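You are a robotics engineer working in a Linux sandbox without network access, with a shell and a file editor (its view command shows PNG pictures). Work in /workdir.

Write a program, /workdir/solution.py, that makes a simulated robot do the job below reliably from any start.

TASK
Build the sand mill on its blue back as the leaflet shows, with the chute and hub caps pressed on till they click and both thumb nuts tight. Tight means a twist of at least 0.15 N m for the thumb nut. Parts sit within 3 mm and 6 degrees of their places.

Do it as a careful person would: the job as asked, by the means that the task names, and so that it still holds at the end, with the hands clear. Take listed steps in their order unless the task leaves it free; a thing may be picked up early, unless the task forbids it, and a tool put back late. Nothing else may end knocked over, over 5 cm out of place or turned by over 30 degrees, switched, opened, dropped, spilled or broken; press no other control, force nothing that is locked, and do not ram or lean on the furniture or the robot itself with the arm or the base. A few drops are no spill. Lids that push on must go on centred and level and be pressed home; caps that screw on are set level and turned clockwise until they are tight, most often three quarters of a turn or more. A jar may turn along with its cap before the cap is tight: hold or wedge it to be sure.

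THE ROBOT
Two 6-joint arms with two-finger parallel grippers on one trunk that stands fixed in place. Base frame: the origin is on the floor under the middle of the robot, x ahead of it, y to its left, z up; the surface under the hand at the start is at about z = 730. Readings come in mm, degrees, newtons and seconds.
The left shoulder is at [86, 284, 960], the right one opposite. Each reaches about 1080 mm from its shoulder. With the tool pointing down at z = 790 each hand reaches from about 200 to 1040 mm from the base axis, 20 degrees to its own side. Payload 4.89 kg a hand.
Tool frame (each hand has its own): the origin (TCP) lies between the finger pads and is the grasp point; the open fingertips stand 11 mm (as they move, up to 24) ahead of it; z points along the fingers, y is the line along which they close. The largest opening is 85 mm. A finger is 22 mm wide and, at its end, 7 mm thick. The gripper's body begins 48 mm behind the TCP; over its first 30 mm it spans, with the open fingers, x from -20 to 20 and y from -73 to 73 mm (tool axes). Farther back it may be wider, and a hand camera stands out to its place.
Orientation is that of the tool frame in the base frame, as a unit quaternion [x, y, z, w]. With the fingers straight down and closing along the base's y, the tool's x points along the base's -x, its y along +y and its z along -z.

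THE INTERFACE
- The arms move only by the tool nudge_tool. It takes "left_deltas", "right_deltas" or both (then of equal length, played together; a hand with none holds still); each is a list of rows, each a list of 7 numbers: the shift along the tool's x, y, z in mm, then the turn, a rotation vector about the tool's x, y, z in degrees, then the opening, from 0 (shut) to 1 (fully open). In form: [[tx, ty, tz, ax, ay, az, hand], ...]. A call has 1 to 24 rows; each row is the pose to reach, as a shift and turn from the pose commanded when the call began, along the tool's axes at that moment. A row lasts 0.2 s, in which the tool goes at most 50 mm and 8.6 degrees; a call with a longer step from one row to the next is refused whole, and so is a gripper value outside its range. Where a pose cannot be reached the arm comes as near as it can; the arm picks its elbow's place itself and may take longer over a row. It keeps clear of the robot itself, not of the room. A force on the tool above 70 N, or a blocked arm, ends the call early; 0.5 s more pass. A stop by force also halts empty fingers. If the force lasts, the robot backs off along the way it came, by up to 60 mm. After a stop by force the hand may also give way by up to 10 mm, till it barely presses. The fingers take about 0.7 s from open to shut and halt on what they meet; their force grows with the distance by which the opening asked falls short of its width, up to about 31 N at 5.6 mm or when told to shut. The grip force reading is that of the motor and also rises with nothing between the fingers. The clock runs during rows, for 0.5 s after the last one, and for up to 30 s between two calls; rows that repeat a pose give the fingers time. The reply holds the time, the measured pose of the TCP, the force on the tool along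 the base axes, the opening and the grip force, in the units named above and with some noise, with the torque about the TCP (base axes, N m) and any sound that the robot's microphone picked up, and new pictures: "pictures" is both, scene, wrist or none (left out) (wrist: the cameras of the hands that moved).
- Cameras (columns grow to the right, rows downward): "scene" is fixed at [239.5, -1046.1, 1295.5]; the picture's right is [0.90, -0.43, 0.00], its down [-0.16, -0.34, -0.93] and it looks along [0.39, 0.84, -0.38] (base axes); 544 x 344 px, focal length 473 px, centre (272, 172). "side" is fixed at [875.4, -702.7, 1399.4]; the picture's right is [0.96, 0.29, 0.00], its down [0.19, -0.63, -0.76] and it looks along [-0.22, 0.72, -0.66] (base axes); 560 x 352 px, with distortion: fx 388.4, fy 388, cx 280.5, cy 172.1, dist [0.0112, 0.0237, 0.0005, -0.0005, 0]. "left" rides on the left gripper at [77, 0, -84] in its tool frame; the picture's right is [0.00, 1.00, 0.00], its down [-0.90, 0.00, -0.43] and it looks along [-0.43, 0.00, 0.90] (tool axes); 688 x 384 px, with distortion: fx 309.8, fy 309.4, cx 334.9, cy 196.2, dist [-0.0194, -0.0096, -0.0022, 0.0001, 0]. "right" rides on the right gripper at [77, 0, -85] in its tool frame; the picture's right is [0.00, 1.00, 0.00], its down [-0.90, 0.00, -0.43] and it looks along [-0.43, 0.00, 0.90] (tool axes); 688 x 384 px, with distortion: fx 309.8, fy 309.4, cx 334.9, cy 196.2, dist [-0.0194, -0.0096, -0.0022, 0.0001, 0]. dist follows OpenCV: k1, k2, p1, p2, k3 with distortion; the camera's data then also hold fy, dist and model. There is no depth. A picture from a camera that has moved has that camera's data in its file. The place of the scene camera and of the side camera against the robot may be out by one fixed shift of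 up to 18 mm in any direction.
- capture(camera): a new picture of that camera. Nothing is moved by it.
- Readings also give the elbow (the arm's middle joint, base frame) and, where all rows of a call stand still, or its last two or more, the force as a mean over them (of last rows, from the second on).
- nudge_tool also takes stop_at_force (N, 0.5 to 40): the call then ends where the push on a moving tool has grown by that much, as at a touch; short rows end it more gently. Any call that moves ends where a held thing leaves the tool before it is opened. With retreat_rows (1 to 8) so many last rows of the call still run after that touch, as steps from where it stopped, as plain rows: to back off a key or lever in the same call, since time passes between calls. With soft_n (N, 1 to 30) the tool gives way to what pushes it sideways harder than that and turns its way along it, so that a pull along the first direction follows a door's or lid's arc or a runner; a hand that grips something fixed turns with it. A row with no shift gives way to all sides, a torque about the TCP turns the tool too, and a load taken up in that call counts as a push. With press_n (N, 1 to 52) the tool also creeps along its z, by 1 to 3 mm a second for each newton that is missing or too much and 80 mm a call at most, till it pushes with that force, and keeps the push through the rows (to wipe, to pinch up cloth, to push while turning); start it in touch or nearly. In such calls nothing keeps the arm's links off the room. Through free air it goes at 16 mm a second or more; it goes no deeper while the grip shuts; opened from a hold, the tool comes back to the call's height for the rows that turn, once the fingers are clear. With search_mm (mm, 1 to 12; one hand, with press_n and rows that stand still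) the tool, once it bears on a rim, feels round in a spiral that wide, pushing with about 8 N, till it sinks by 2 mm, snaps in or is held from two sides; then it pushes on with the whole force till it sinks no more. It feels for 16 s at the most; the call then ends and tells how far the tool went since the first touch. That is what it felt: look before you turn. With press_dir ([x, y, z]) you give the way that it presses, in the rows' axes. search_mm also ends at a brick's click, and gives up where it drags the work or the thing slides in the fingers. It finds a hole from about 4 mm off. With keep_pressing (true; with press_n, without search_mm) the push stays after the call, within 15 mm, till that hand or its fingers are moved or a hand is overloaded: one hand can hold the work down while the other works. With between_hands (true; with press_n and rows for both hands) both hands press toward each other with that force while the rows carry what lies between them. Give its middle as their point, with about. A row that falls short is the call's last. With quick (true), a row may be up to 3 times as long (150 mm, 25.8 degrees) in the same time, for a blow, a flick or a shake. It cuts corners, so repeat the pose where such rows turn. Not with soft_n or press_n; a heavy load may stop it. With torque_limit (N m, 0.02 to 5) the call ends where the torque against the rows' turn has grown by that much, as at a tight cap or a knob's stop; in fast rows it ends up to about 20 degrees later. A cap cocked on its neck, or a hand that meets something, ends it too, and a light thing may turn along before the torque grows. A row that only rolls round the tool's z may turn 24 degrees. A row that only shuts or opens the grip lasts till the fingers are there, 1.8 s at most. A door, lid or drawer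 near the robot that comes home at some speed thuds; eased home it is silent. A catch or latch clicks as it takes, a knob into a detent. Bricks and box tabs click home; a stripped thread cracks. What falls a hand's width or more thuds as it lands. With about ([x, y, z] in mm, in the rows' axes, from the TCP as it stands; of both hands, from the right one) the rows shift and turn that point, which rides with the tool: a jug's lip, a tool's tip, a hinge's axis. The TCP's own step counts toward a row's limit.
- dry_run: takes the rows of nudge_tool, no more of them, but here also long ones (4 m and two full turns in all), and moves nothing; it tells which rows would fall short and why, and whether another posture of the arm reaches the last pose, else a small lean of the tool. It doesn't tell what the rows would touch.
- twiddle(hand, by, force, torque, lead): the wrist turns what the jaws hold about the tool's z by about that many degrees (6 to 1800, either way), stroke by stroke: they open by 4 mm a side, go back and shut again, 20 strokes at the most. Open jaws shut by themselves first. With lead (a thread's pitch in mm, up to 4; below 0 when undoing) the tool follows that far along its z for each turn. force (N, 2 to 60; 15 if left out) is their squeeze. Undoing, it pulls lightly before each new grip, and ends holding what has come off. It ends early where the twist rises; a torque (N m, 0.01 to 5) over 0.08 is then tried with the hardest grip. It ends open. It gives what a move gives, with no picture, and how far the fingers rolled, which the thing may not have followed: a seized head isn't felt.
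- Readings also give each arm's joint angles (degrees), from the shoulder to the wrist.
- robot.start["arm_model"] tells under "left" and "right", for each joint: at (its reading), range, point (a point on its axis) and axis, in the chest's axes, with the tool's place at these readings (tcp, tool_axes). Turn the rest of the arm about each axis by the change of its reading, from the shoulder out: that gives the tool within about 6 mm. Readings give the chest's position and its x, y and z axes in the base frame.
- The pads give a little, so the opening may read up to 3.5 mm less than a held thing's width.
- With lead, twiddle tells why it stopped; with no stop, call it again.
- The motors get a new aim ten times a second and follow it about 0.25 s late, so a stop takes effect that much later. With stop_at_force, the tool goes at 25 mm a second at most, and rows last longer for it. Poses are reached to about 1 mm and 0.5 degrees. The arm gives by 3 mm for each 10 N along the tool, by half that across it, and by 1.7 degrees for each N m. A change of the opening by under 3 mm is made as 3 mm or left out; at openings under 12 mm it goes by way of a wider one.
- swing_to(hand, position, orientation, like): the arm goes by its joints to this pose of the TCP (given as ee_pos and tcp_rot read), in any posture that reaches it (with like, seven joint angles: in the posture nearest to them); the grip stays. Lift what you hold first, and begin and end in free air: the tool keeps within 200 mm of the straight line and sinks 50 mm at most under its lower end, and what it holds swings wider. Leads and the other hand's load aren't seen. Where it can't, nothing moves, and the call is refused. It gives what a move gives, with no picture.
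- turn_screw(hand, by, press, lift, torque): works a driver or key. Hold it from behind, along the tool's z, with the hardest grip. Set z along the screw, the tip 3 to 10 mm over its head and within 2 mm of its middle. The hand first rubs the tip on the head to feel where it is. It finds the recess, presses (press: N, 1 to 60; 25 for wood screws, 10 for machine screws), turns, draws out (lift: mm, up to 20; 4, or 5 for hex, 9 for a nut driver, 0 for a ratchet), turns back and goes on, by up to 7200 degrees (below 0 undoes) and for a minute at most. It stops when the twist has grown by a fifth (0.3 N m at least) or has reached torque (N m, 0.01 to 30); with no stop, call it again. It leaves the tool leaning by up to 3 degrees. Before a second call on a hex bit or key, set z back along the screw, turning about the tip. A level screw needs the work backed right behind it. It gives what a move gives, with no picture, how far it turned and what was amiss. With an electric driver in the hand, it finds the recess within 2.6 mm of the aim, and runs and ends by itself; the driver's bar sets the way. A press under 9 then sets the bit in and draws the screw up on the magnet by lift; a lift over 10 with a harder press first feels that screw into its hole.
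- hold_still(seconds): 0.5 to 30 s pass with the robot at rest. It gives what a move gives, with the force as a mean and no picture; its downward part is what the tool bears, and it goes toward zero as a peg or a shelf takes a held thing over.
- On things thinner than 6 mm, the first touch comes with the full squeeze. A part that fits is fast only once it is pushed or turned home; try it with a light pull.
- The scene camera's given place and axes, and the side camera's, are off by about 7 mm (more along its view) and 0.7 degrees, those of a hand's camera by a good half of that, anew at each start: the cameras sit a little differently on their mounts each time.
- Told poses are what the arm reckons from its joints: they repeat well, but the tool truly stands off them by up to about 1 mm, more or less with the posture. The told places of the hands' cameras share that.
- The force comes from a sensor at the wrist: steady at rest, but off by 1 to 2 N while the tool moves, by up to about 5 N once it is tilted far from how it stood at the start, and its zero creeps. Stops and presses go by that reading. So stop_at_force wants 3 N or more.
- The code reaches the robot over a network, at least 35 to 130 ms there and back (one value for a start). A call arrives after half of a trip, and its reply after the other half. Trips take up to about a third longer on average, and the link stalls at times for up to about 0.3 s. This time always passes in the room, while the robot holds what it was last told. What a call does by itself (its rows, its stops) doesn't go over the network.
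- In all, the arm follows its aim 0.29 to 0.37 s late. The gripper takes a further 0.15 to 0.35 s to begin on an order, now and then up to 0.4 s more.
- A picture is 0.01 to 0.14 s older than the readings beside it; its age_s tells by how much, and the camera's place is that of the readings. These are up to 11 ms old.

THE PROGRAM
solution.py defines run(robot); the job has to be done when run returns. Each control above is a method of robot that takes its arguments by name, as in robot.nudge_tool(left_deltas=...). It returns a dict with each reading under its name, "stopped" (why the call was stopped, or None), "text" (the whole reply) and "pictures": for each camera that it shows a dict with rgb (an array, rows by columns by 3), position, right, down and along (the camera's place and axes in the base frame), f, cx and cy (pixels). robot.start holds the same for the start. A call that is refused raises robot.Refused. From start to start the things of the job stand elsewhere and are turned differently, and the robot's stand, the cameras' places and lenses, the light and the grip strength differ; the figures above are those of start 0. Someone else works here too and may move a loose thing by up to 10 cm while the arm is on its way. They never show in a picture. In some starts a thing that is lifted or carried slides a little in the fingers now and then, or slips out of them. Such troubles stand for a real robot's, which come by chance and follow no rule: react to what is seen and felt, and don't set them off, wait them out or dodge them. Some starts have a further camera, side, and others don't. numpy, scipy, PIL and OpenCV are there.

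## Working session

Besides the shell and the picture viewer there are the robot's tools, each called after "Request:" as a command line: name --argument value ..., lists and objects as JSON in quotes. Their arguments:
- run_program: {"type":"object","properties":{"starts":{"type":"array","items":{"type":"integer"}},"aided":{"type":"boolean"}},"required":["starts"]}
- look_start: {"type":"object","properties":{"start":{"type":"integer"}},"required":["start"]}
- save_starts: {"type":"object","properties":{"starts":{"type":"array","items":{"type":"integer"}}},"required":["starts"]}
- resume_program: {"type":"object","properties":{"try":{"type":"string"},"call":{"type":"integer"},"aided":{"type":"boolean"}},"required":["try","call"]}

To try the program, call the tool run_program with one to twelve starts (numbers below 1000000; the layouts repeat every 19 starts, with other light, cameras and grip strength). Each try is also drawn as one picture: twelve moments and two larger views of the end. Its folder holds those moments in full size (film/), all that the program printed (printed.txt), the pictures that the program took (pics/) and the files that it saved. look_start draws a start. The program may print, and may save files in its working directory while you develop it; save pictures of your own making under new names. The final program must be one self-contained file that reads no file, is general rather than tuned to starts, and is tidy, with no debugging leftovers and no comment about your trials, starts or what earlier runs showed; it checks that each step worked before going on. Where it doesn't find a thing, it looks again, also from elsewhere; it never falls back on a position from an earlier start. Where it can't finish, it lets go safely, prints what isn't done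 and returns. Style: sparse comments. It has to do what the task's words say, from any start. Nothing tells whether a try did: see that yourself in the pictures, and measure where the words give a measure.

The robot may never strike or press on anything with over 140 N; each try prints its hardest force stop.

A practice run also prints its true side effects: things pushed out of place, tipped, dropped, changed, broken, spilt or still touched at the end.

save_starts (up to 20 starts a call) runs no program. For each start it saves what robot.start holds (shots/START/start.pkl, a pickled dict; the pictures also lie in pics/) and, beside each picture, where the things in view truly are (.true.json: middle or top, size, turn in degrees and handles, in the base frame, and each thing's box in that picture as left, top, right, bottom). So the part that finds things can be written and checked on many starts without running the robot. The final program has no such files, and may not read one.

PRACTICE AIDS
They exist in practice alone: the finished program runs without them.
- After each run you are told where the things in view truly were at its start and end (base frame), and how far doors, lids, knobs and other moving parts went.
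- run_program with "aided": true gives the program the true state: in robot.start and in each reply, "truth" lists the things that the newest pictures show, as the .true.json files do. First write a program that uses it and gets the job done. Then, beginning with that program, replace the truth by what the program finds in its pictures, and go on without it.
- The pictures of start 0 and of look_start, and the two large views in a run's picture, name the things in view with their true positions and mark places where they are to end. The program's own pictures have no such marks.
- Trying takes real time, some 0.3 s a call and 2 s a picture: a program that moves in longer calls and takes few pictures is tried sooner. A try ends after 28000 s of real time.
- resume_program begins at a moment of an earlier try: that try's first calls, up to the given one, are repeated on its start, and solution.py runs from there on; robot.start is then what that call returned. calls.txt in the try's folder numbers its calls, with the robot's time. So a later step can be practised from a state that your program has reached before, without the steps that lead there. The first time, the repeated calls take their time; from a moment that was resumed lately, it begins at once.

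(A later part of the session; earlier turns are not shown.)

```bash
cd /workdir; cat src/70_plan.py tools/dev.py tools/mk.sh tools/ed.py tools/show.py tools/data.py
```

```text
# Planning.

def overhead(tool, load):
    """The pose raised so far that the load (points in the tool frame) passes over everything."""
    return shift(z=max(0, OVERHEAD - carry(tool, load)[:, 2].min())) @ tool


def awkwardness(arm, tool):
    heading = wrap(yaw_of(tool @ inv(DOWN)) - arm.facing(tool[:3, 3]))
    return tilt_of(tool @ DOWN) / 6 + abs(heading) / 70


def cheapest(choices, extra, bound=np.inf):
    """The least total of a known cost and a further one, which is worked out only where it can matter."""
    best = bound, None
    for cost, choice in sorted(choices, key=lambda c: c[0]):
        if cost >= best[0]:
            break
        more, result = extra(choice, best[0] - cost)
        if cost + more < best[0]:
            best = cost + more, result
    return best


def plan_grip(bench, arm, part, goals, bound=45):
    """The cost, and the hand's pose for taking the part, its grip on it and the goal that suits that grip."""
    hold, skins, known = HOLDS[part.kind], bench.skins(part), {}
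    skins = skins[np.min([norm(skins - pose[:3, 3]) for pose in [part.pose] + goals[::6]], 0) < 330]

    def tightness(tool, grip, bound):
        key = tuple(np.round(10 * tool[:3] + .01).flat)
        if key not in known:
            room = bench.room(tool, hold.opening, skins)
            known[key] = [25 / min(room, 7) - 25 / 7 if room > .8 else np.inf, None]
        cost, reached = known[key]
        if cost < bound and reached is None:
            load = np.vstack([whole_hand(30).corners, carry(inv(grip), part.shape.corners)])
            reached = known[key][1] = arm.reaches(tool) and arm.reaches(overhead(tool, load))
        return cost if reached else np.inf

    def placing(grip, bound):
        tools = [(goal, goal @ grip) for goal in goals]
        return cheapest([(awkwardness(arm, tool), (goal, tool)) for goal, tool in tools if tool[2, 2] < -.45],
                        lambda choice, left: (tightness(choice[1], grip, 3 * left) / 3, choice[0]), bound)

    def taking(choice, bound):
        tool, grip = choice
        cost, goal = placing(grip, bound)
        return np.inf if goal is None else cost + tightness(tool, grip, bound - cost), (tool, grip, goal)

    choices, tip = [], shift(z=fingertip(hold.width))
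    for askew in (0, 6, -6)[:1 if part.kind in PERIOD else 3]:
        swing = tip @ turn(x=askew) @ inv(tip)
        for cost, grip in grips(part.kind):
            tool = part.pose @ grip @ swing
            if tool[2, 2] < -.65 and abs(tool[2, 1]) < .2:
                choices.append((cost + abs(askew) + awkwardness(arm, tool), (tool, grip)))
    return cheapest(choices, taking, bound)


def plan_rest(bench, arm, nut, busy):
    """Poses in which the shut fingertips bear on the nut, clear of the other arm's bulk; the best first."""
    top, skins, found = carry(nut.pose, nut.shape.high * UP), bench.skins(nut), []
    skins = skins[norm(skins - top) > 20]
    tips = [(x, y, fingertip(0)) for x in (-11, 11) for y in (-7.5, 7.5)]
    for lean, aside, heading in itertools.product((15, 30, 45, 60), range(-75, 76, 25), (0, 90, -90, 150, -150)):
        tool = turn(z=arm.facing(top) + aside) @ turn(y=-lean) @ turn(z=heading) @ DOWN
        corners = carry(tool, tips)
        tool[:3, 3] = top - corners[corners[:, 2] < corners[:, 2].min() + 1].mean(0)
        if arm.reaches(tool) and arm.reaches(overhead(tool, arm.load)) and bench.room(tool, 0, skins) > 4:
            balls = arm.bulk(tool)
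            gap = (norm(balls[:, None, :3] - busy[:, :3]) - balls[:, 3:] - busy[:, 3]).min()
            if gap > 25:
                found.append((lean / 10 + abs(heading) / 200 - min(gap, 80) / 5, tool))
    return [tool for _, tool in sorted(found, key=lambda f: f[0])]


def spun(pose, kind, step=15):
    """The pose, and for a round part all its turns."""
    return [pose @ turn(z=yaw) for yaw in range(0, 360, step if kind in PERIOD else 360)]


def spread_out(poses, points):
    """Points of the back at each of the poses (x, y, yaw)."""
    c, s = np.cos(np.radians(poses[:, 2:])), np.sin(np.radians(poses[:, 2:]))
    x, y = np.array(points, float)[:, :2].T
    return np.stack([poses[:, :1] + c * x - s * y, poses[:, 1:2] + s * x + c * y], -1)


def strain(bench, arms, poses):
    """How far beyond easy reach the seats lie, for the arms that get at their parts; a nut takes both arms."""
    total, nuts = np.zeros(len(poses)), []
    for kind, colour, seat in STEPS:
        seats = spread_out(poses, [carry(seat, HOLDS[kind].places[0][:3])])[:, 0]
        worst = np.zeros(len(poses))
        for part in bench.supply(kind, colour):
            nearest = min(arm.distance(part.centre) for arm in arms)
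            able = [arm for arm in arms if arm.distance(part.centre) <= max(nearest, 880)]
            worst = np.maximum(worst, np.min([arm.distance(seats) for arm in able], 0) - 875)
        total += worst * (.15 if kind in ('axle', 'wheel', 'cap') else .5)
        if kind == 'nut':
            nuts.append([arm.distance(seats) for arm in arms])
    nuts = np.array(nuts)
    turning, holding = 3 * np.maximum(nuts - 870, 0), np.clip(nuts[::-1, ::-1] - 1020, 0, 150) / 2
    return total + (turning + holding).min(1).sum(0)


def plan_site(bench, arms):
    """The poses through which to slide the back so that the arms reach all its seats, and the parts in its way."""
    here = np.r_[bench.back.pose[:2, 3], yaw_of(bench.back.pose)]
    moves = np.array(list(itertools.product(range(-240, 241, 12), range(-180, 181, 12), range(-110, 111, 10))))
    gaps, plate = bench.open_ground(), bench.back.shape.solids[0]
    outline = np.vstack([plate.outline, plate.rim(16)[0]])
    parts = [t for t in bench.movable if bench.floor(t.centre) == TABLE]
    edge, trays = gaps(spread_out(here[None], outline)).min(-1)[:, 0]

    def sliding(move, bound):
        poses = here + np.linspace(0, 1, 25)[1:, None] * move
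        last = gaps(spread_out(poses[-1:], outline)).min(-1)[:, 0]
        cost = 1.5 * max(0, 35 - last[0]) + max(0, 30 - last[1])
        if last.min() < 12 or cost > bound:
            return np.inf, None
        swept = spread_out(poses, outline)
        if (gaps(swept).min((1, 2)) < [min(edge, 10), min(trays, 12)]).any():
            return np.inf, None
        blocking = [t for t in parts if norm(swept - t.centre[:2]).min() < t.shape.size + 10]
        return cost + 30 * len(blocking), ([flat(x, y, TABLE, yaw) for x, y, yaw in poses], blocking)

    staying = strain(bench, arms, here[None])[0] + 3 * max(0, 25 - edge)
    costs = strain(bench, arms, here + moves) + 8 + norm(moves[:, :2]) / 25 + abs(moves[:, 2]) / 12
    return cheapest(zip(costs, moves), sliding, staying)[1] or ([], [])


def free_spots(bench, part, arm, avoid):
    """Poses where the part would stand well clear of all else and of those points, handy for that arm."""
    skins, gaps, spots = cKDTree(np.vstack([bench.skins(part), avoid])[:, :2]), bench.open_ground(), []
    yaws = range(0, 360, 360 if part.kind in PERIOD else 30)
    for x, y in itertools.product(range(-420, 421, 30), repeat=2):
        spot = bench.back.pose[:3, 3] + [x, y, 0]
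        spot[2] = bench.floor(spot)
        if not 350 < arm.distance(spot) < 860 or norm(spot - part.centre) < 40 or skins.query(spot[:2])[0] < 10:
            continue
        for yaw in yaws:
            pose = resting(part.shape, np.eye(4), spot, yaw)
            corners = carry(pose, part.shape.skin[::7])
            room = skins.query(corners[:, :2])[0].min()
            if spot[2] == TABLE:
                room = min(room, gaps(corners)[0].min() - 15) - 5
            if room > 8 and bench.floor(corners[0]) == spot[2] != TABLE + PLATE:
                spots.append((norm(spot - part.centre) / 40 - min(room, 30), pose))
    spots = [pose for _, pose in sorted(spots, key=lambda s: s[0])]
    return [turned for pose in spots[:4 * len(yaws)] for turned in spun(pose, part.kind, 30)]


# ---- dev hooks
import time,traceback,pickle,os,functools as _ft
np.set_printoptions(suppress=True,linewidth=220,precision=2)
T0=time.time(); DEV={'n':0,'depth':0}
class Logged:
    def __init__(s,r):
        s._r=r; s.start=r.start; s.Refused=r.Refused; s.n=0; s.t=0; s.f=open('calls_dev.txt','w'); s.truth=[]
    def __getattr__(s,n):
        f=getattr(s._r,n)
        def g(*a,**k):
            o=f(*a,**k); s.n+=1; s.t=o.get('time',s.t)
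            if n=='nudge_tool':
                h='left' if 'left_deltas' in k else 'right'; rows=k[h+'_deltas']
                opt={a:b for a,b in k.items() if 'deltas' not in a and a!='press_dir'}
                base=('time','left_','right_','chest','left j','right j','stops so')
                extra=' | '.join(l[:170] for l in o['text'].split('\n') if not l.startswith(base))
                line=f"{s.n} t{s.t} {h[0]} {len(rows)}r {np.round(rows[-1],1)} {opt or ''} -> {o[h+'_ee_pos']} F{o[h+'_contact_force']} T{o[h+'_torque']} w{o[h+'_gripper_width']} j6 {o[h+'_joint angles'][-1]} {extra}"
                s.f.write(line+'\n'); s.f.flush()
                if o.get('heard') or 'reach' in extra or 'left the tool' in extra or 'blocked' in extra: say('!',extra)
            return o
        return g
LOG=open('dev.txt','w')
def say(*a):
    r=DEV.get('robot'); print(f"[{r.n if r else 0} t{r.t if r else 0:.0f} r{time.time()-T0:.0f}]"+' '*DEV['depth'],*a,flush=True,file=LOG)
_print=print
def print(*a,**k):
    if 'file' not in k: say('PRINT',*a); a=[str(x)[:110] for x in a]
    _print(*a,**k)
def xyz(T): return np.r_[T[:3,3],yaw_of(T)].round(1)
def brief(x):
    if isinstance(x,Arm): return x.hand[0]
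    if isinstance(x,Thing): return f"{x.kind}{xyz(x.pose)}"
    if isinstance(x,np.ndarray): return str(xyz(x)) if x.shape==(4,4) else str(x.round(1)) if x.size<8 else ''
    if isinstance(x,(tuple,list)): return '('+' '.join(brief(y) for y in x[:4])+')'
    if isinstance(x,float): return f'{x:.2f}'
    if callable(x) or isinstance(x,(Picture,Bench)): return ''
    return str(x)
def traced(cls,*names):
    for name in names:
        def wrap_(f,name=name):
            def g(self,*a,**k):
                say(name,*[brief(x) for x in a]); DEV['depth']+=1
                try: o=f(self,*a,**k)
                finally: DEV['depth']-=1
                if o is not None: say(' =',brief(o))
                return o
            return g
        setattr(cls,name,wrap_(getattr(cls,name)))
_look=Arm.look
def look(self):
    p=_look(self); DEV['n']+=1; p.n=DEV['n']
    pickle.dump(dict(tool=p.tool,mount=p.mount,opening=p.opening,hand=p.hand,shot={k:v for k,v in self.link.reply['pictures'][self.hand].items() if k!='rgb'},
        things=[(t.kind,t.colour,t.pose,t.hand,t.seat) for t in (DEV['job'].bench.things if DEV['job'].bench else [])]),open(f'p{p.n:03d}.pkl','wb'))
    cv2.imwrite(f'p{p.n:03d}.png',p.rgb[...,::-1]); watch(self.link.reply.get('truth') or [],p.n,self); return p
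KNOWN=[]
def watch(truth,n,arm):
    open('truth.txt','a').write(f'p{n} '+' '.join(f"{t['name'].replace(' ','_')}{t['centre']}y{t.get('yaw',0):.0f}t{t.get('tilt')}".replace(', ',',') for t in truth)+'\n')
    for t in truth:
        if 'centre' not in t: continue
        t.setdefault('tilt',0); t.setdefault('yaw',0)
        if arm.held and arm.held.kind in t['name']+(' wheel' if 'paddle' in t['name'] else '') and norm(t['centre']-arm.pose[:3,3])<45 and t.get('foot_top_z',[0])[0]>733:
            say('  ~inhand',f'p{n}',t['name'],carry(inv(arm.pose),t['centre']).round(1),'tilt',t['tilt'],'believed',arm.held.centre.round(1),f'{tilt_of(arm.pose@arm.held.pose):.0f}'); continue
        same=[k for k in KNOWN if k['name']==t['name']]
        if not any(norm(np.subtract(k['centre'],t['centre']))<2.1 and abs(k['tilt']-t['tilt'])<3 for k in same):
            if len(same)>={'hub cap':3,'steel axle':3,'thumb nut':2}.get(t['name'],1): say('  ~true',f'p{n}',t['name'],t['centre'],'yaw',t['yaw'],'tilt',t['tilt'],t.get('foot_top_z'))
            KNOWN.append(t)
Arm.look=look
_refine=refine
def refine(pictures,free,*a,**k):
    old={b:b.pose for b in free}; tr=_refine(pictures,free,*a,**k)
    import sys; who=sys._getframe(1).f_code.co_name
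    if who=='fit_mill': who=sys._getframe(2).f_code.co_name
    if who not in('best_pose','best_fit'):
        say(' fit',who,'p%s'%getattr(pictures[-1],'n',''),*[(f"{b.kind} {untwist(inv(old[b])@b.pose).round(1)}" if not b.base else b.kind)+f" s{support(tr[b]):.2f}/{sum(len(t.uv) for t in tr[b])}" for b in free])
    return tr
_bf=best_fit
def best_fit(pictures,thing,*a):
    import sys; who=sys._getframe(1).f_code.co_name; old=thing.pose; e=_bf(pictures,thing,*a)
    if who!='fit': say(' fit',who,f'p{pictures[-1].n}',thing.kind,untwist(inv(old)@thing.pose).round(1),f's{e:.2f}',f'l{likeness(pictures,thing):.2f}' if thing.colour else '',f'seat error {untwist(inv(thing.seat)@thing.local).round(1)}' if thing.base else '')
    return e
_fh=Job.fit_held
def fit_held(self,arm,picture):
    p=arm.held; old=p.pose; e=_fh(self,arm,picture); D=p.pose@inv(old); t=Trace(picture,p,picture.own,2)
    say(' held',f'p{picture.n}',np.r_[p.centre-carry(old,p.shape.centre),untwist(D)[3:]].round(1),f's{support([t]):.2f}/{len(t.uv)}',f'l{likeness([picture],p):.2f}' if p.colour else '',f'w{arm.opening}')
Job.fit_held=fit_held
_ts=Bench.take_stock
def take_stock(self,pictures):
    old={t:t.pose for t in self.things}; _ts(self,pictures)
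    for t in old:
        if t not in self.things: say(' gone',brief(t))
        elif norm(t.pose[:3,3]-old[t][:3,3])>2: say(' moved',brief(t),(t.pose[:3,3]-old[t][:3,3]).round(1))
    new=[brief(t) for t in self.things if t not in old]
    if new: say(' new',*new)
    if self.missing(): say(' missing',self.missing())
Bench.take_stock=take_stock
_pg=plan_grip
def plan_grip(bench,arm,part,goals,*a):
    t=time.time(); c,p=_pg(bench,arm,part,goals,*a)
    if p or time.time()-t>3: say(' plan',arm.hand[0],part.kind,f'{c:.1f}',p and f"lean {tilt_of(p[0]@DOWN):.0f} head {wrap(yaw_of(p[0]@inv(DOWN))-arm.facing(p[0][:3,3])):.0f}/{wrap(yaw_of(p[2]@p[1]@inv(DOWN))-arm.facing(p[2][:3,3])):.0f}",f'{time.time()-t:.1f}s')
    return c,p
Job.plain={}
_lg=Job.let_go
def let_go(self,arm):
    say(' let_go at',untwist(inv(self.back.pose)@arm.pose@arm.held.pose).round(1)); _lg(self,arm)
Job.let_go=let_go
_press=Arm.press
def press(self,force,angle=0.,*a,**k):
    o=_press(self,force,angle,*a,**k); say(f' press {force} {angle:.0f} -> z{self.pose[2,3]:.1f} j6 {self.joints[-1]} F{self.force.round(1)} Tz {self.twist} w{self.opening}',(o or '')[:50]); return o
Arm.press=press
_bi=Job.build_in
def build_in(self,kind,colour,seat):
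    n=len(STEPS)-len(self.todo); say('STEP',n,kind,colour)
    pickle.dump(dict(call=DEV['robot'].n,things=[(t.kind,t.colour,t.pose,t.hand,t.seat) for t in self.bench.things],origin=self.origin,todo=len(self.todo),
        arms=[{k:getattr(a,k) for k in('mount','order','aim','calibrated','station')} for a in self.arms],busy=self.arms.index(self.busy or self.arms[0]),start={k:v for k,v in DEV['first'].items()}if n==0 else None),open(f'ck{DEV["robot"].n}.pkl','wb'))
    if n>=DEV.get('until',99): raise KeyboardInterrupt
    return _bi(self,kind,colour,seat)
Job.build_in=build_in
traced(Job,'calibrate','survey','inspect','put_aside','place_back','push_home','confirm','tighten','nip_up','run_down','gauge','hold_down','plan_hold','recover','find_back','make_way','reach_for')
_init=Job.__init__
def init(self,robot):
    _init(self,robot); DEV['job']=self
    if DEV.get('resume'):
        run_,call=DEV['resume']; ck=pickle.load(open(f'/workdir/runs/{run_}/ck{call}.pkl','rb')); things=[]
        for k,c,p,h,s in ck['things']: t=Thing(k,c,p); t.hand,t.seat=h,s; things.append(t)
        self.bench=Bench([t for t in things if t.kind=='back'][0]); self.bench.things=things; self.origin=ck['origin']; self.todo=STEPS[-ck['todo']:]
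        [self.bench.seat(t,t.seat) for t in things if t.seat is not None]; self.link.reply=DEV['now']
        for a,d in zip(self.arms,ck['arms']): a.__dict__.update(d)
        self.busy=self.arms[ck['busy']]; self.prepare=lambda:None
Job.__init__=init
_run=run
def run(robot):
    robot=DEV['robot']=Logged(robot)
    if DEV.get('resume'):
        import glob
        DEV['now']=robot.start; robot.n=DEV['resume'][1]
        robot.start=pickle.load(open(DEV.get('first_from') or f'/workdir/runs/{DEV["resume"][0]}/first.pkl','rb'))
    DEV['first']={}; pickle.dump(robot.start,open('first.pkl','wb'))
    try: _run(robot)
    except KeyboardInterrupt: DEV['job'].withdraw()
    except Exception: say(traceback.format_exc()); print('EXC',traceback.format_exc()[-100:])
    print('END',len(DEV['job'].todo),'left; t',round(robot.t),'real',round(time.time()-T0))
#!/bin/bash
# mk.sh extra files... -> solution.py
cd /workdir; cat src/*.py "$@" > solution.py; python3 -m py_compile solution.py
def sub(f,a,b,n=1):
    s=open(f).read(); assert s.count(a)>=1,(f,a); open(f,'w').write(s.replace(a,b) if n==0 else s.replace(a,b,n))
def between(f,a,b,new):
    s=open(f).read(); i=s.index(a); j=s.index(b,i) if b else len(s); open(f,'w').write(s[:i]+new+s[j:])
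G,P,F,S,A,B,L,J=['/workdir/src/'+n+'.py' for n in '10_geom 20_parts 30_fit 35_find 50_arm 60_bench 70_plan 80_job'.split()]
# show.py run scale cols n n n ... -> v/s.png with the believed edges drawn
exec(open('/workdir/tools/data.py').read()) if 'pics_of' not in globals() else None
def load(run,n):
    d=pickle.load(open(f'/workdir/runs/{run}/p{n:03d}.pkl','rb')); shot=dict(d['shot'],rgb=np.ascontiguousarray(cv2.imread(f'/workdir/runs/{run}/p{n:03d}.png')[...,::-1]))
    p=Picture(shot,d['hand'],d['tool'],d['opening']); p.mount=d['mount']; p.own=[Body(fingers(p.opening),np.eye(4),p.hand)]; T=[]
    for k,c,pose,h,s in d['things']: t=Thing(k,c,pose); t.hand,t.seat=h,s; T.append(t)
    back=[t for t in T if t.kind=='back']
    for t in T:
        if t.seat is not None: pose=t.pose; t.base=back[0]; t.pose=pose
    p.n=n; return p,T
if __name__=='__main__' and sys.argv[0].endswith('show.py'):
    run,s,cols=sys.argv[1],float(sys.argv[2]),int(sys.argv[3]); ims=[]
    for n in sys.argv[4:]:
        p,T=load(run,int(n.rstrip('r'))); im=draw(p,[] if n.endswith('r') else [t for t in T if t.kind!='tray' and t.hand in(None,p.hand)],s)
        cv2.putText(im,n,(5,20),0,.7,(0,255,255),2); ims.append(im)
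    cv2.imwrite('/workdir/v/s.png',tile(ims,cols))
import sys,pickle,json,glob; sys.path.insert(0,'/workdir'); sys.path.insert(0,'/workdir/tools')
import numpy as np, cv2
np.set_printoptions(suppress=True,linewidth=220,precision=2)
src=''.join(open(f).read() for f in sorted(glob.glob('/workdir/src/*.py')))
exec(compile(src,'src','exec'))
OFF={'sand mill back':('back',0,0),'cross bar':('bar',10,9),'sand chute':('chute',-3.3,8.2),'sand hopper':('hopper',0,-9),'mill foot':('foot',0,3.5),'thumb nut':('nut',0,0),'hub cap':('cap',0,0),'steel axle':('axle',0,0),'wheel':('wheel',0,0)}
def true_bodies(T):
    out=[]
    for t in T:
        k=OFF.get(t['name'],OFF['wheel'] if 'paddle' in t['name'] else None)
        if k:
            b=Body(SHAPES[k[0]],flat(*t['centre'][:2],t['foot_top_z'][0]+(k[0]=='bar'),t['yaw'])@shift(k[1],k[2])); b.kind=k[0]; b.name=t['name']
            b.label=t['name'].split()[0] if k[0]=='wheel' else k[0]; out.append(b)
    return out
def things(s):
    out=[]
    for f in glob.glob(f'/workdir/shots/{s%19}/pics/*.true.json'):
        for t in json.load(open(f))['things']:
            if not any(t['name']==u['name'] and norm(np.subtract(t['centre'],u['centre']))<3 for u in out): out.append(t)
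    return out
def pics_of(replies):
    out=[]; mounts={}
    for o in replies:
        for h,shot in (o.get('pictures') or {}).items():
            if h in HANDS:
                tool=frame(o[h+'_ee_pos'],Rotation.from_quat(o[h+'_tcp_rot']).as_matrix())
                p=Picture(shot,h,tool,o[h+'_gripper_width']); p.mount=mounts.setdefault(h,inv(tool)@p.told)
                p.own=[Body(fingers(p.opening),np.eye(4),h)]
            else: p=Picture(shot)
            p.name=h; out.append(p)
    return out
def start_pics(s): return pics_of([pickle.load(open(f'/workdir/shots/{s}/start.pkl','rb'))])
def run_pics(run): return pics_of([o for n,k,o in pickle.load(open(f'/workdir/runs/{run}/log.pkl','rb'))])
def draw(p,bodies,s=1):
    im=cv2.resize(p.rgb[...,::-1],None,fx=s,fy=s,interpolation=cv2.INTER_CUBIC)
    for b in bodies:
        t=Trace(p,b,list(bodies)+p.own,2)
        if not len(t.uv): continue
        for u,h in zip((t.uv+.5)*s-.5,t.hits()): cv2.circle(im,tuple(np.round(u*16).astype(int)),8,(0,255,0) if h else (0,0,255),-1,cv2.LINE_AA,4)
    return im
def tile(ims,cols):
    ims=list(ims); ims+=[np.zeros_like(ims[0])]*(-len(ims)%cols)
    return np.vstack([np.hstack(ims[i:i+cols]) for i in range(0,len(ims),cols)])
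def calibrated(run):
    s=int(run.split('start')[1]); ps=[p for p in run_pics(run) if p.hand]; B=true_bodies(things(s))
    back=Thing('back','blue',[b for b in B if b.kind=='back'][0].pose)
    for h in HANDS:
        mine=[p for p in ps if p.hand==h]
        if len(mine)<3: ps=[p for p in ps if p.hand!=h]; continue
        refine(mine[-4:],{back:freedom([5,5,.1,.05,.05,3])},[],((16,8),(12,6))+WIDE,mount=freedom([4,4,10,.5,.5,.5]))
        for p in mine: p.mount=mine[-1].mount
    return ps,B,back
RUNS=['013_start19','013_start20','013_start22','013_start23','013_start26','013_start31']
```

```bash
cd /workdir; grep -n "STEP 7" runs/020_start82/dev.txt; awk '/STEP 7/{f=1} f' runs/020_start82/dev.txt | cut -c1-220 | head -70
```

```text
203:[218 t350 r477] STEP 7 hopper orange
[218 t350 r477] STEP 7 hopper orange
[218 t350 r477]  plan r hopper 1.3 lean 0 head -7/87 0.1s
[218 t350 r477] inspect r hopper[ 832.3 -258.8  734.   -85.3] [ 832.3 -258.8  768.6   26.6]
[221 t358 r485]   fit shows p69 hopper [ 0.8 -0.4  0.   0.   0.  -0. ] s0.93 l0.73 
[221 t358 r485]  = True
[221 t358 r485]  plan r hopper 1.3 lean 0 head -7/87 0.0s
[221 t358 r485] reach_for r hopper[ 832.  -259.7  734.   -85.3] [ 832.  -259.7  768.6    7.1] 85
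[224 t362 r490]   fit shows p70 hopper [ 0.1  0.   0.   0.   0.  -0.1] s0.93 l0.77 
[225 t365 r493]  = True
[230 t374 r511]   ~inhand p71 sand hopper [-8.9  0.2 14.6] tilt 0 believed [-8.9  0.  14.3] 0
[230 t374 r511]  held p71 [ 0.1 -0.2  0.2 -0.1 -0.   0. ] s0.90/433 l0.81 w76.0
[230 t374 r511]  fit fit_back p71 back [-0.  -0.7  0.   0.   0.  -0.1] s0.98/306 chute s0.86/157 axle s0.58/36 axle s0.00/0 axle s0.00/0
[233 t377 r517]   ~inhand p72 sand hopper [-9.3 -0.1 14.1] tilt 0 believed [-8.9 -0.2 14.5] 0
[233 t377 r517]  held p72 [ 0.  0.  0. -0.  0. -0.] s0.88/433 l0.78 w76.0
[233 t377 r517]  fit line_up p72 back [-0.3 -0.1  0.   0.   0.  -0.1] s0.98/286 chute s0.89/157 axle s0.47/36 axle s0.00/0 axle s0.00/0
[235 t378 r520]   ~inhand p73 sand hopper [-9.3 -0.1 14.8] tilt 0 believed [-8.9 -0.2 14.6] 0
[235 t378 r520]  held p73 [ 0.  0.  0.  0. -0.  0.] s0.90/433 l0.79 w76.0
[235 t378 r520]  fit line_up p73 back [ 0.1 -0.   0.   0.   0.   0. ] s0.94/287 chute s0.86/157 axle s0.44/36 axle s0.00/0 axle s0.00/0
[238 t385 r532]   ~inhand p74 sand hopper [-8.9  0.  13.9] tilt 0 believed [-8.9 -0.2 14.6] 0
[238 t385 r532]  held p74 [ 0.1  0.  -0.1  0.1 -0.2  0.1] s0.87/433 l0.73 w76.0
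[238 t385 r532]  fit line_up p74 back [-0.5 -0.4  0.   0.   0.  -0.4] s0.65/113 chute s0.88/211 axle s0.67/36 axle s0.00/0 axle s0.00/0
[238 t385 r532]  let_go at [ 0.1 88.5  5.1  0.3  0.   0.3]
[240 t388 r537] confirm r hopper[703.  152.6 735.   38.2]
[243 t391 r541]    ~true p75 sand hopper [697.0, 160.0, 755.0] yaw 38.0 tilt 0 [735.0, 776.0]
[243 t391 r541]   fit fit_back p75 back [0.2 0.1 0.  0.  0.  0.4] s0.85/183 chute s0.90/157 hopper s0.93/459 axle s0.44/36 axle s0.00/0 axle s0.00/0
[243 t391 r541]   fit confirm p75 hopper [ 0.   0.1 -0.1  0.  -0.   0. ] s0.94 l0.72 seat error [ 0.3  0.3 -0.2  0.2  0.   0. ]
[243 t391 r541]  = True
[243 t391 r541] STEP 8 foot teal
[243 t391 r541]  plan r foot 2.5 lean 0 head -98/10 0.1s
[243 t391 r541] inspect r foot[ 774.3 -259.4  734.   -85.3] [ 762.8 -260.4  780.8   82.9]
[246 t398 r550]   fit shows p76 foot [-0.  -0.2  0.   0.   0.   0.1] s0.85 l0.78 
[246 t398 r550]  = True
[246 t398 r550]  plan r foot 2.5 lean 0 head -98/10 0.0s
[246 t398 r550] reach_for r foot[ 774.  -259.4  734.   -85.2] [ 762.5 -260.4  780.8   86.4] 20
[249 t402 r556]    ~true p77 mill foot [839.0, -241.0, 744.0] yaw -106.0 tilt 90 [734.0, 755.0]
[249 t402 r556]   fit shows p77 foot [ 2.  -0.4  0.   0.   0.  -0.1] s0.07 l0.00 
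[249 t402 r556]  = False
[249 t402 r556]  plan r foot 2.5 lean 0 head -98/10 0.0s
[249 t402 r556] inspect r foot[ 774.  -259.4  734.   -85.2] [ 762.5 -260.4  780.8   86.4]
[252 t406 r562]   gone foot[ 774.  -259.4  734.   -85.2]
[252 t406 r562]   missing [('foot', 'teal')]
[252 t406 r562]  = False
[252 t406 r562] survey ((-35.21 -349.10 340) (-35.21 -349.10 250))
[256 t411 r571]   missing [('foot', 'teal')]
[256 t411 r571] survey ((-81.62 -335.17 320) (-41.62 -135.17 380))
[260 t415 r578]   missing [('foot', 'teal')]
[260 t415 r578] survey ((-4.01 302.84 320) (35.99 102.84 380))
[265 t422 r588]   missing [('foot', 'teal')]
[265 t422 r588] survey ((-131.62 -355.17 240) (18.38 -355.17 250))
[270 t430 r598]   missing [('foot', 'teal')]
[270 t430 r598] survey ((-54.01 322.84 240) (95.99 322.84 250))
[275 t438 r608]   missing [('foot', 'teal')]
[275 t438 r608] survey ((98.38 -345.17 380) (-101.62 -145.17 250) (-1.62 -145.17 280))
[282 t448 r624]   missing [('foot', 'teal')]
[282 t448 r624] survey ((175.99 312.84 380) (-24.01 112.84 250) (75.99 112.84 280))
[289 t459 r640]   missing [('foot', 'teal')]
[289 t459 r640] PRINT Trying again: the part was not found.
[289 t459 r640] recover True
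[291 t462 r643] STEP 8 foot teal
[291 t462 r643] survey ((-81.62 -335.17 320) (-41.62 -135.17 380))
[296 t470 r652]   missing [('foot', 'teal')]
[296 t470 r652] survey ((-4.01 302.84 320) (35.99 102.84 380))
[301 t477 r661]   missing [('foot', 'teal')]
[301 t477 r661] survey ((-131.62 -355.17 240) (18.38 -355.17 250))
[306 t484 r668]   missing [('foot', 'teal')]
[306 t484 r668] survey ((-54.01 322.84 240) (95.99 322.84 250))
[311 t492 r676]   missing [('foot', 'teal')]
[311 t492 r676] survey ((98.38 -345.17 380) (-101.62 -145.17 250) (-1.62 -145.17 280))
[318 t502 r688]   missing [('foot', 'teal')]
[318 t502 r688] survey ((175.99 312.84 380) (-24.01 112.84 250) (75.99 112.84 280))
```

```bash
cd /workdir; grep -n -i "bar\b\|bar\[\|'bar'" runs/020_start78/dev.txt | cut -c1-240 | head -30; echo; awk '/STEP 7/{f=1} f' runs/020_start78/dev.txt | cut -c1-200 | head -60
```

```text
10:[30 t45 r65]   missing [('bar', 'white')]
12:[34 t53 r74]   missing [('bar', 'white')]
14:[39 t61 r84]   missing [('bar', 'white')]
16:[44 t68 r93]   missing [('bar', 'white')]
18:[49 t76 r101]   missing [('bar', 'white')]
20:[56 t88 r115]   missing [('bar', 'white')]
22:[63 t99 r131]   missing [('bar', 'white')]
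27:[66 t107 r139]   missing [('bar', 'white')]
52:[88 t141 r181]   missing [('bar', 'white')]
83:[116 t180 r240]   missing [('bar', 'white')]
109:[139 t220 r292]   new bar[ 930.7 -653.5  730.     9.3]
294:[304 t483 r676] STEP 9 bar white
295:[304 t483 r677]  plan r bar 6.2 lean 0 head 87/71 0.2s
296:[304 t483 r677] inspect r bar[ 930.7 -653.5  730.     9.3] [ 927.8 -641.8  756.8  126.9]
297:[306 t488 r682]   gone bar[ 930.7 -653.5  730.     9.3]
298:[306 t488 r682]   missing [('bar', 'white'), ('nut', 'yellow')]
301:[310 t494 r690]   missing [('bar', 'white'), ('nut', 'yellow')]
304:[314 t498 r696]   missing [('bar', 'white')]
306:[319 t506 r704]   missing [('bar', 'white')]
308:[324 t514 r711]   missing [('bar', 'white')]
310:[329 t521 r719]   missing [('bar', 'white')]
312:[336 t532 r730]   missing [('bar', 'white')]
314:[343 t544 r747]   missing [('bar', 'white')]
317:[345 t547 r750] STEP 9 bar white
319:[350 t554 r762]   missing [('bar', 'white')]
321:[355 t562 r776]   missing [('bar', 'white')]
323:[360 t570 r787]   missing [('bar', 'white')]
325:[365 t578 r799]   missing [('bar', 'white')]
327:[372 t589 r817]   missing [('bar', 'white')]
329:[379 t600 r834]   missing [('bar', 'white')]

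[231 t369 r514] STEP 7 hopper orange
[231 t369 r514]  plan r hopper 1.5 lean 0 head -12/91 0.1s
[231 t369 r514] inspect r hopper[ 872.7 -323.3  734.   -95. ] [ 872.7 -323.3  768.6    0. ]
[234 t377 r523]   missing [('nut', 'yellow')]
[234 t377 r523]   fit shows p76 hopper [ 0.7 -1.3  0.   0.   0.  -0. ] s0.92 l0.66 
[234 t377 r523]  = True
[234 t377 r523]  plan r hopper 1.5 lean 0 head -12/91 0.0s
[234 t377 r523] reach_for r hopper[ 871.3 -323.8  734.   -95. ] [ 871.3 -323.8  768.6  -90. ] 85
[237 t380 r527]   fit shows p77 hopper [-0.1 -0.2  0.   0.   0.   0. ] s0.93 l0.75 
[238 t384 r530]  = True
[241 t389 r539] ! stopped in row 4 (right hand): the held thing left the tool; the commanded pose is now the measured one
[241 t389 r539] PRINT Trying again: the hopper slipped out of the hand.
[241 t389 r539] recover True
[244 t393 r542] STEP 7 hopper orange
[244 t393 r542] survey ((135.48 -341.84 340) (135.48 -341.84 250))
[247 t396 r547]    ~true p78 sand hopper [844.0, -317.0, 754.0] yaw -96.0 tilt 0 [734.0, 775.0]
[249 t398 r550]   gone nut[ 755.1 -278.8  734.    31.8]
[249 t398 r550]   missing [('hopper', 'orange'), ('nut', 'yellow')]
[249 t398 r550] survey ((21.87 -310.04 320) (61.87 -110.04 380))
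[253 t402 r558]   new hopper[ 835.4 -316.4  734.   -95.9] nut[ 700.5 -330.3  734.     0.2] nut[ 755.  -279.1  734.    31.8]
[253 t402 r558]  plan r hopper 2.2 lean 0 head -13/91 0.0s
[253 t402 r558] inspect r hopper[ 835.4 -316.4  734.   -95.9] [ 835.4 -316.4  768.6    0. ]
[255 t405 r562]   gone nut[ 755.  -279.1  734.    31.8]
[255 t405 r562]   missing [('nut', 'yellow')]
[255 t405 r562]   fit shows p82 hopper [ 0.1 -0.5  0.   0.   0.  -0.1] s0.92 l0.65 
[255 t405 r562]  = True
[255 t405 r562]  plan r hopper 2.3 lean 0 head -14/91 0.0s
[255 t405 r562] reach_for r hopper[ 834.8 -316.5  734.   -95.9] [ 834.8 -316.5  768.6   -3.6] 85
[258 t409 r568]    ~true p83 sand hopper [868.0, -335.0, 754.0] yaw -98.0 tilt 0 [734.0, 775.0]
[258 t409 r568]   fit shows p83 hopper [ 0.7 -0.4  0.   0.   0.   0.5] s0.29 l0.36 
[258 t409 r568]  = False
[258 t409 r568]  plan r hopper 2.3 lean 0 head -14/91 0.0s
[258 t409 r568] inspect r hopper[ 834.8 -316.5  734.   -95.9] [ 834.8 -316.5  768.6   -3.6]
[261 t411 r572]   moved hopper[ 859.1 -334.5  734.   -97.7] [ 24.3 -18.    0. ]
[261 t411 r572]   missing [('nut', 'yellow')]
[261 t411 r572]   fit shows p84 hopper [ 0. -0.  0.  0.  0. -0.] s0.93 l0.77 
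[261 t411 r572]  = True
[261 t411 r572]  plan r hopper 1.5 lean 0 head -14/91 0.0s
[261 t411 r572] reach_for r hopper[ 859.1 -334.5  734.   -97.7] [ 859.1 -334.5  768.6  -14. ] 85
[264 t415 r576]   fit shows p85 hopper [-0.2  0.2  0.   0.   0.   0.1] s0.94 l0.72 
[265 t418 r579]  = True
[270 t427 r595]   ~inhand p86 sand hopper [-9.  -0.1 14.7] tilt 0 believed [-8.9  0.  14.3] 0
[270 t427 r595]  held p86 [ 0.2  0.2  0.6 -0.1  0.2 -0.2] s0.92/431 l0.82 w76.0
[270 t427 r595]  fit fit_back p86 back [-0.1 -0.3  0.   0.   0.  -0. ] s1.00/322 chute s0.84/223 axle s0.65/34 axle s0.00/0 axle s0.00/0
[273 t431 r601]   ~inhand p87 sand hopper [-9.2 -0.2 14.5] tilt 0 believed [-8.8  0.2 15. ] 0
[273 t431 r601]  held p87 [-0.   0.   0.   0.1 -0.   0. ] s0.90/431 l0.79 w76.0
[273 t431 r602]  fit line_up p87 back [ 0.  -0.2  0.   0.   0.   0. ] s1.00/297 chute s0.86/225 axle s0.76/34 axle s0.00/0 axle s0.00/0
[276 t437 r613]   ~inhand p88 sand hopper [-9.4  0.1 15.2] tilt 0 believed [-8.8  0.2 15. ] 0
[276 t437 r613]  held p88 [ 0.1  0.  -0.1  0.1 -0.1  0.1] s0.88/431 l0.68 w76.0
[276 t437 r613]  fit line_up p88 back [-0.3 -0.5  0.   0.   0.  -0. ] s0.99/130 chute s0.87/242 axle s0.88/34 axle s0.00/0 axle s0.00/0
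[276 t437 r613]  let_go at [ 0.6 88.2  5.8 -0.  -0.2 -0.1]
[278 t441 r619] confirm r hopper[684.9  86.9 734.2  40.1]
[281 t443 r623]    ~true p89 sand hopper [679.0, 95.0, 755.0] yaw 40.0 tilt 0 [735.0, 776.0]
[281 t443 r623]   fit fit_back p89 back [ 0.1  0.5  0.   0.   0.  -0. ] s0.99/187 chute s0.85/187 axle s0.76/34 axle s0.00/0 axle s0.00/0 hopper s0.90/458
[281 t443 r623]   fit confirm p89 hopper [ 0.1 -0.2  0.4  0.1 -0.1 -0. ] s0.90 l0.63 seat error [ 0.7  0.1  0.7  0.2 -0.2  0.1]
[281 t443 r623]  = True
[281 t443 r623] STEP 8 foot teal
[281 t443 r623]  plan r foot 2.6 lean 0 head -103/14 0.1s
[281 t443 r623] inspect r foot[ 814.9 -314.   734.   -94.8] [ 803.4 -313.1  780.8 -122. ]
[284 t451 r633]   missing [('nut', 'yellow')]
```

```bash
cd /workdir; python3 tools/show.py 020_start82 1 2 76 77r 78r 79r; sed -n 244,252p runs/020_start82/calls_dev.txt | cut -c1-220; grep -n "^24[4-9] " runs/020_start82/calls_dev.txt | cut -c1-240; cat runs/020_start82/printed.txt | head -20
```

```text
367 t578.2 r 7r [-44.5 171.  -54.4   0.3  -0.2 -14.4   1. ]  -> [659.9, -97.9, 989.9] F[0.5, -0.3, 0.9] T[0.04, 0.05, 0.0] w85.2 j6 -11.4 
369 t581.2 r 10r [289.  -77.7  10.9  -0.3  -0.   11.7   1. ]  -> [443.3, -304.9, 980.3] F[0.9, 0.2, 0.6] T[-0.03, 0.12, 0.01] w85.2 j6 -19.7 
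370 t583.3 l 7r [-204.3   12.    46.8    0.1    0.3   -1.     1. ]  -> [664.1, 395.0, 933.0] F[0.0, -0.5, 0.0] T[0.05, 0.01, 0.02] w85.2 j6 -13.0 
372 t585.5 l 7r [ -48.8 -169.1  -54.7   -0.2   -0.3   14.5    1. ]  -> [705.2, 223.4, 987.9] F[0.6, -0.1, 0.5] T[0.0, 0.09, 0.01] w85.2 j6 -11.4 
374 t588.6 l 10r [285.3  92.8   7.8   0.1   0.1 -13.4   1. ]  -> [460.2, 396.0, 979.3] F[0.3, -0.5, 0.1] T[0.07, 0.04, 0.01] w85.2 j6 -19.9 
375 t590.8 r 8r [-197.3  -44.5  115.3    0.1   -0.1    3.7    1. ]  -> [644.8, -289.9, 864.3] F[0.4, -0.4, 1.3] T[0.05, 0.06, 0.01] w85.2 j6 -13.6 
377 t592.8 r 6r [-144.5  -16.4   -9.4    0.    -0.1    1.4    1. ]  -> [789.1, -273.3, 874.2] F[0.0, -0.4, 0.4] T[0.04, 0.01, 0.0] w85.2 j6 -10.8 
379 t596.3 r 12r [ 345.3   40.3 -106.    -0.1   -0.    -5.     1. ]  -> [442.8, -303.9, 978.6] F[0.4, 0.1, 0.7] T[-0.03, 0.08, 0.0] w85.2 j6 -19.4 
380 t598.6 l 8r [-185.6   22.9  117.6   -0.2    0.1   -2.3    1. ]  -> [647.2, 407.1, 862.2] F[-0.3, -0.4, -0.1] T[0.03, -0.04, 0.01] w85.2 j6 -13.3 
169:244 t395.5 r 18r [240.5 140.4  -1.4   0.1  -0.  142.6   1. ]  -> [742.4, -122.2, 840.6] F[0.1, -0.3, 0.3] T[0.05, 0.03, 0.01] w85.2 j6 27.3 
170:245 t398.2 r 10r [ -53.6 -128.9   -0.7    0.1   -0.1   71.1    1. ]  -> [762.6, -260.3, 841.3] F[0.5, 0.2, 0.4] T[-0.03, 0.07, 0.01] w85.2 j6 87.4 
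171:247 t400.1 r 2r [-0.1 -0.1  2.1 -0.  -0.  -0.1  0.2]  -> [762.2, -260.9, 839.2] F[0.3, -0.3, 0.6] T[0.04, 0.03, 0.01] w20.5 j6 87.3 
172:248 t402.3 r 8r [ 0.2  0.1 28.5 -0.  -0.  -0.   0.2] {'stop_at_force': 5} -> [763.4, -260.8, 810.5] F[0.5, -0.4, 1.0] T[0.03, 0.05, 0.02] w20.5 j6 87.3 
Trying again: the part was not found.
Trying again: the part was not found.
Trying again: the part was not found.
Trying again: the part was not found.
Trying again: the part was not found.
Gave up: the part was not found. Not done: foot, bar, nut, nut, cap, cap, cap.
END 7 left; t 738 real 975
```

View /workdir/v/s.png

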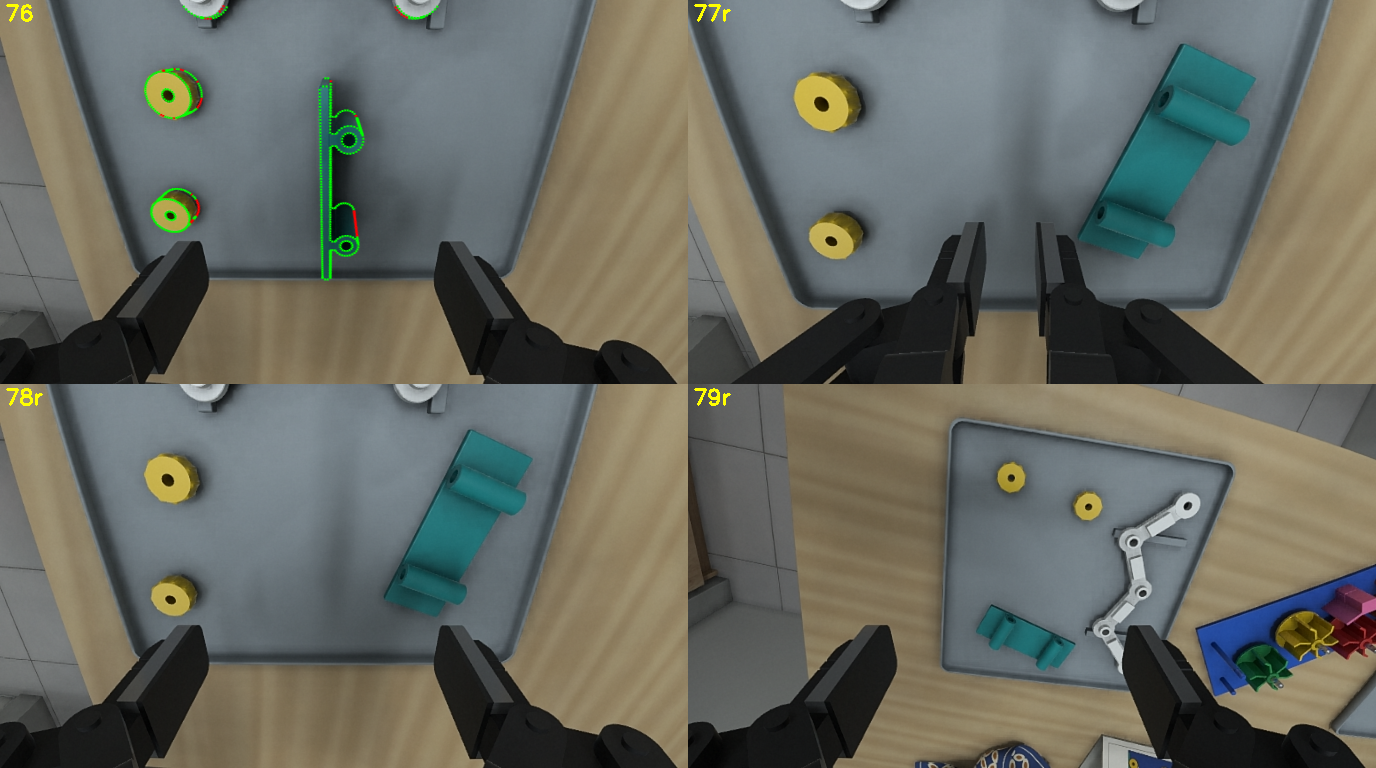

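```bash
cd /workdir; nproc; grep -n -B14 -A3 "PRINT" runs/020_start76/dev.txt | cut -c1-200 | head -50; echo ======; grep -n -B7 -A2 "PRINT Try" runs/020_start77/dev.txt | cut -c1-200 | head -50
```

```text
2
95-[112 t163 r218]  fit line_up p40 back [ 0.2 -0.4  0.   0.   0.   0.1] s0.94/633 axle s0.96/45
96-[115 t165 r221]   ~inhand p41 steel axle [ 0.4  0.9 36.5] tilt 0 believed [-0.1  0.1 29. ] 0
97-[115 t165 r221]  held p41 [ 0.5  0.1  0.3 -0.  -0.   0. ] s0.69/54  w6.1
98-[115 t165 r221]  fit line_up p41 back [ 0.3 -0.1  0.   0.   0.  -0. ] s0.90/546 axle s0.96/45
99-[118 t168 r225]   ~true p42 sand mill back [724.0, 1.0, 762.0] yaw -93.0 tilt 0 [730.0, 794.0]
100-[118 t168 r225]   ~inhand p42 steel axle [ 0.6  0.1 36.7] tilt 0 believed [ 0.4  0.2 29.3] 0
101-[118 t168 r225]  held p42 [-0.5  0.  -0.3  0.   0.  -0. ] s0.57/53  w6.1
102-[118 t168 r225]  fit line_up p42 back [ 0.8  1.7  0.   0.   0.  -0.1] s0.68/526 axle s0.98/45
103-[121 t171 r229]   ~inhand p43 steel axle [ 0.2 -0.1 37.5] tilt 0 believed [-0.1  0.2 29. ] 0
104-[121 t171 r229]  held p43 [ 0.5 -0.1  0.3 -0.  -0.   0. ] s0.66/53  w6.1
105-[121 t171 r230]  fit line_up p43 back [-0.2 -0.   0.   0.   0.   0.2] s0.91/551 axle s0.96/45
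106-[124 t173 r235]   ~inhand p44 steel axle [ 0.1  0.4 36.8] tilt 0 believed [ 0.4  0.1 29.3] 0
107-[124 t173 r235]  held p44 [-0.5  0.  -0.3  0.   0.   0. ] s0.63/52  w6.1
108-[124 t173 r235]  fit line_up p44 back [-1.3 -1.4  0.   0.   0.  -0. ] s0.91/526 axle s0.93/45
109:[125 t175 r236] PRINT Trying again: the axle did not go onto its seat.
110-[125 t175 r236] recover False
111-[129 t180 r242] STEP 1 axle None
112-[129 t180 r242] gauge l [-14. -14.   5. 150.]
--
333-[343 t521 r721]   ~inhand p101 cross bar [-31.   -5.7  18.4] tilt 0 believed [-31.1  -6.4  18.4] 0
334-[343 t521 r722]  held p101 [-0. -0. -0.  0. -0.  0.] s0.87/475 l0.37 w15.0
335-[343 t521 r722]  fit line_up p101 back [-0.2  0.2  0.   0.   0.  -0. ] s1.00/160 chute s1.00/25 hopper s0.00/0 foot s0.96/222 axle s0.00/0 axle s0.00/0 axle s0.00/0
336-[346 t525 r734]   ~inhand p102 cross bar [-31.4  -5.2  19.8] tilt 1 believed [-31.1  -6.4  18.4] 0
337-[346 t525 r734]  held p102 [-0.  -0.   1.4  1.   0.7  0.1] s0.85/473 l0.34 w15.0
338-[346 t525 r734]  fit line_up p102 back [ 0.1 -0.1  0.   0.   0.   0.1] s0.98/176 chute s0.99/99 hopper s0.00/0 foot s0.80/209 axle s0.00/0 axle s0.00/0 axle s0.00/0
339-[346 t525 r734]  let_go at [-0.4  0.8 47.5  0.2 -1.3  0.1]
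340-[348 t528 r741] confirm r bar[722.9   2.4 776.  -93.4]
341-[351 t531 r746]    ~true p103 cross bar [715.0, 13.0, 782.0] yaw -93.0 tilt 4 [772.0, 791.0]
342-[351 t531 r746]   fit fit_back p103 back [ 0.3 -0.1  0.   0.   0.  -0.1] s0.97/254 chute s0.94/180 hopper s0.93/176 foot s0.92/236 bar s0.88/1075 axle s0.75/12 axle s0.00/0 axle s0.50/12
343-[351 t531 r746]   fit confirm p103 bar [-0.1  0.  -0.1  0.1  0.2  0. ] s0.88 l0.42 seat error [-0.8  0.6 -1.2  0.5  4.2  0.1]
344-[351 t531 r746]  = True
345-[351 t531 r746] STEP 10 nut yellow
346-[351 t531 r746] recover True
347:[355 t539 r754] PRINT END 5 left; t 539 real 754
======
311-[299 t482 r717]  fit line_up p93 back [-0.2 -0.1  0.   0.   0.  -0. ] s0.93/435 chute s0.93/177 axle s0.72/36 axle s0.72/36 axle s0.72/36 hopper s0.89/186
312-[302 t486 r724]   ~inhand p94 mill foot [ 1.3  7.6 22. ] tilt 9 believed [ 4.   5.  19.3] 0
313-[302 t486 r725]  held p94 [ 0.3  0.8 -0.5 -2.4  0.3  0.2] s0.53/243 l0.59 w4.8
314-[302 t486 r725]  fit line_up p94 back [-0.1  0.1  0.   0.   0.  -0.1] s0.94/565 chute s0.92/198 axle s0.64/36 axle s0.81/36 axle s0.63/35 hopper s0.85/289
315-[305 t489 r730]   ~inhand p95 mill foot [ 1.1  8.  22. ] tilt 7 believed [ 4.3  5.9 18.8] 0
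316-[305 t489 r731]  held p95 [ 1.5 -1.5 -1.6  4.   1.3 -0.4] s0.59/241 l0.53 w4.8
317-[305 t489 r731]  fit line_up p95 back [ 0.   0.4  0.   0.   0.  -0. ] s0.91/438 chute s0.94/194 axle s0.58/36 axle s0.75/36 axle s0.69/36 hopper s0.88/222
318:[306 t491 r736] PRINT Trying again: the right arm was stopped: stopped in row 3 (right hand): the force on the tool changed by as much as was asked; the commanded pose now lies on the row's line, 
319-[306 t491 r736] recover False
320-[310 t496 r747] STEP 8 foot teal
321-[312 t497 r751]   ~true p96 sand mill back [730.0, 94.0, 762.0] yaw 44.0 tilt 0 [730.0, 794.0]
322-[312 t497 r751]   ~true p96 steel axle [712.0, 130.0, 761.0] yaw -108.0 tilt 0 [735.0, 787.0]
323-[312 t497 r751]   ~inhand p96 mill foot [ 1.   7.7 21.5] tilt 11 believed [ 5.8  4.3 17.2] 0
324-[312 t497 r751]  held p96 [-0.5  0.6  0.6 -1.5 -0.7  0.1] s0.56/241 l0.56 w4.8
325-[312 t497 r752]  fit fit_back p96 back [0.7 0.7 0.  0.  0.  0.2] s0.96/585 chute s0.95/168 axle s0.64/36 axle s0.75/36 axle s0.00/0 hopper s0.83/337
326:[314 t501 r759] PRINT Trying again: the right arm was stopped: stopped in row 6 (right hand): the force on the tool changed by as much as was asked; the commanded pose now lies on the row's line, 
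327-[314 t501 r759] recover True
328-[320 t510 r780]    ~inhand p97 mill foot [ 0.6  8.2 22.5] tilt 10 believed [ 5.3  4.9 17.8] 0
```

```bash
cd /workdir; sed -n 5,26p runs/020_start78/dev.txt | cut -c1-260; python3 tools/show.py 020_start78 1 2 11 12 15 16
```

```text
[12 t16 r23]    fit calibrate p7 back [-1.9  2.8  0.   0.   0.  -0.1] s0.97/3861
[17 t25 r33]  calibrate l
[19 t28 r38]    fit fit_back p10 back [ 0.  0.  0.  0.  0. -0.] s0.95/927
[26 t39 r51]    fit calibrate p14 back [ 3.8 -0.5  0.   0.   0.   0.3] s0.92/4151
[30 t45 r65]   new leaflet[1036.6    0.7  729.2   10.5] tray[ 804.9 -264.4  730.    85.2] tray[768.4 329.6 730.   94.3] stand[672.7 295.3 734.   94.3] stand[668.9 345.2 734.   94.3] stand[665.2 395.1 734.   94.3] chute[ 753.2 -342.6  734.   -95.2] wheel[846.6 
[30 t45 r65]   missing [('bar', 'white')]
[30 t45 r65] survey ((-3.18 344.53 320) (36.82 144.53 380))
[34 t53 r74]   missing [('bar', 'white')]
[34 t53 r74] survey ((21.87 -310.04 320) (61.87 -110.04 380))
[39 t61 r84]   missing [('bar', 'white')]
[39 t61 r84] survey ((-53.18 364.53 240) (96.82 364.53 250))
[44 t68 r93]   missing [('bar', 'white')]
[44 t68 r93] survey ((-28.13 -330.04 240) (121.87 -330.04 250))
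[49 t76 r101]   missing [('bar', 'white')]
[49 t76 r101] survey ((176.82 354.53 380) (-23.18 154.53 250) (76.82 154.53 280))
[56 t88 r115]   missing [('bar', 'white')]
[56 t88 r115] survey ((201.87 -320.04 380) (1.87 -120.04 250) (101.87 -120.04 280))
[63 t99 r131]   missing [('bar', 'white')]
[63 t99 r131] place_back
[63 t99 r131] STEP 0 axle None
[63 t99 r132]  plan l axle 0.1 lean 0 head 1/-6 0.4s
[63 t99 r132] inspect l stand[672.7 295.3 734.   94.3] [672.7 295.3 788.8 -90. ]
```

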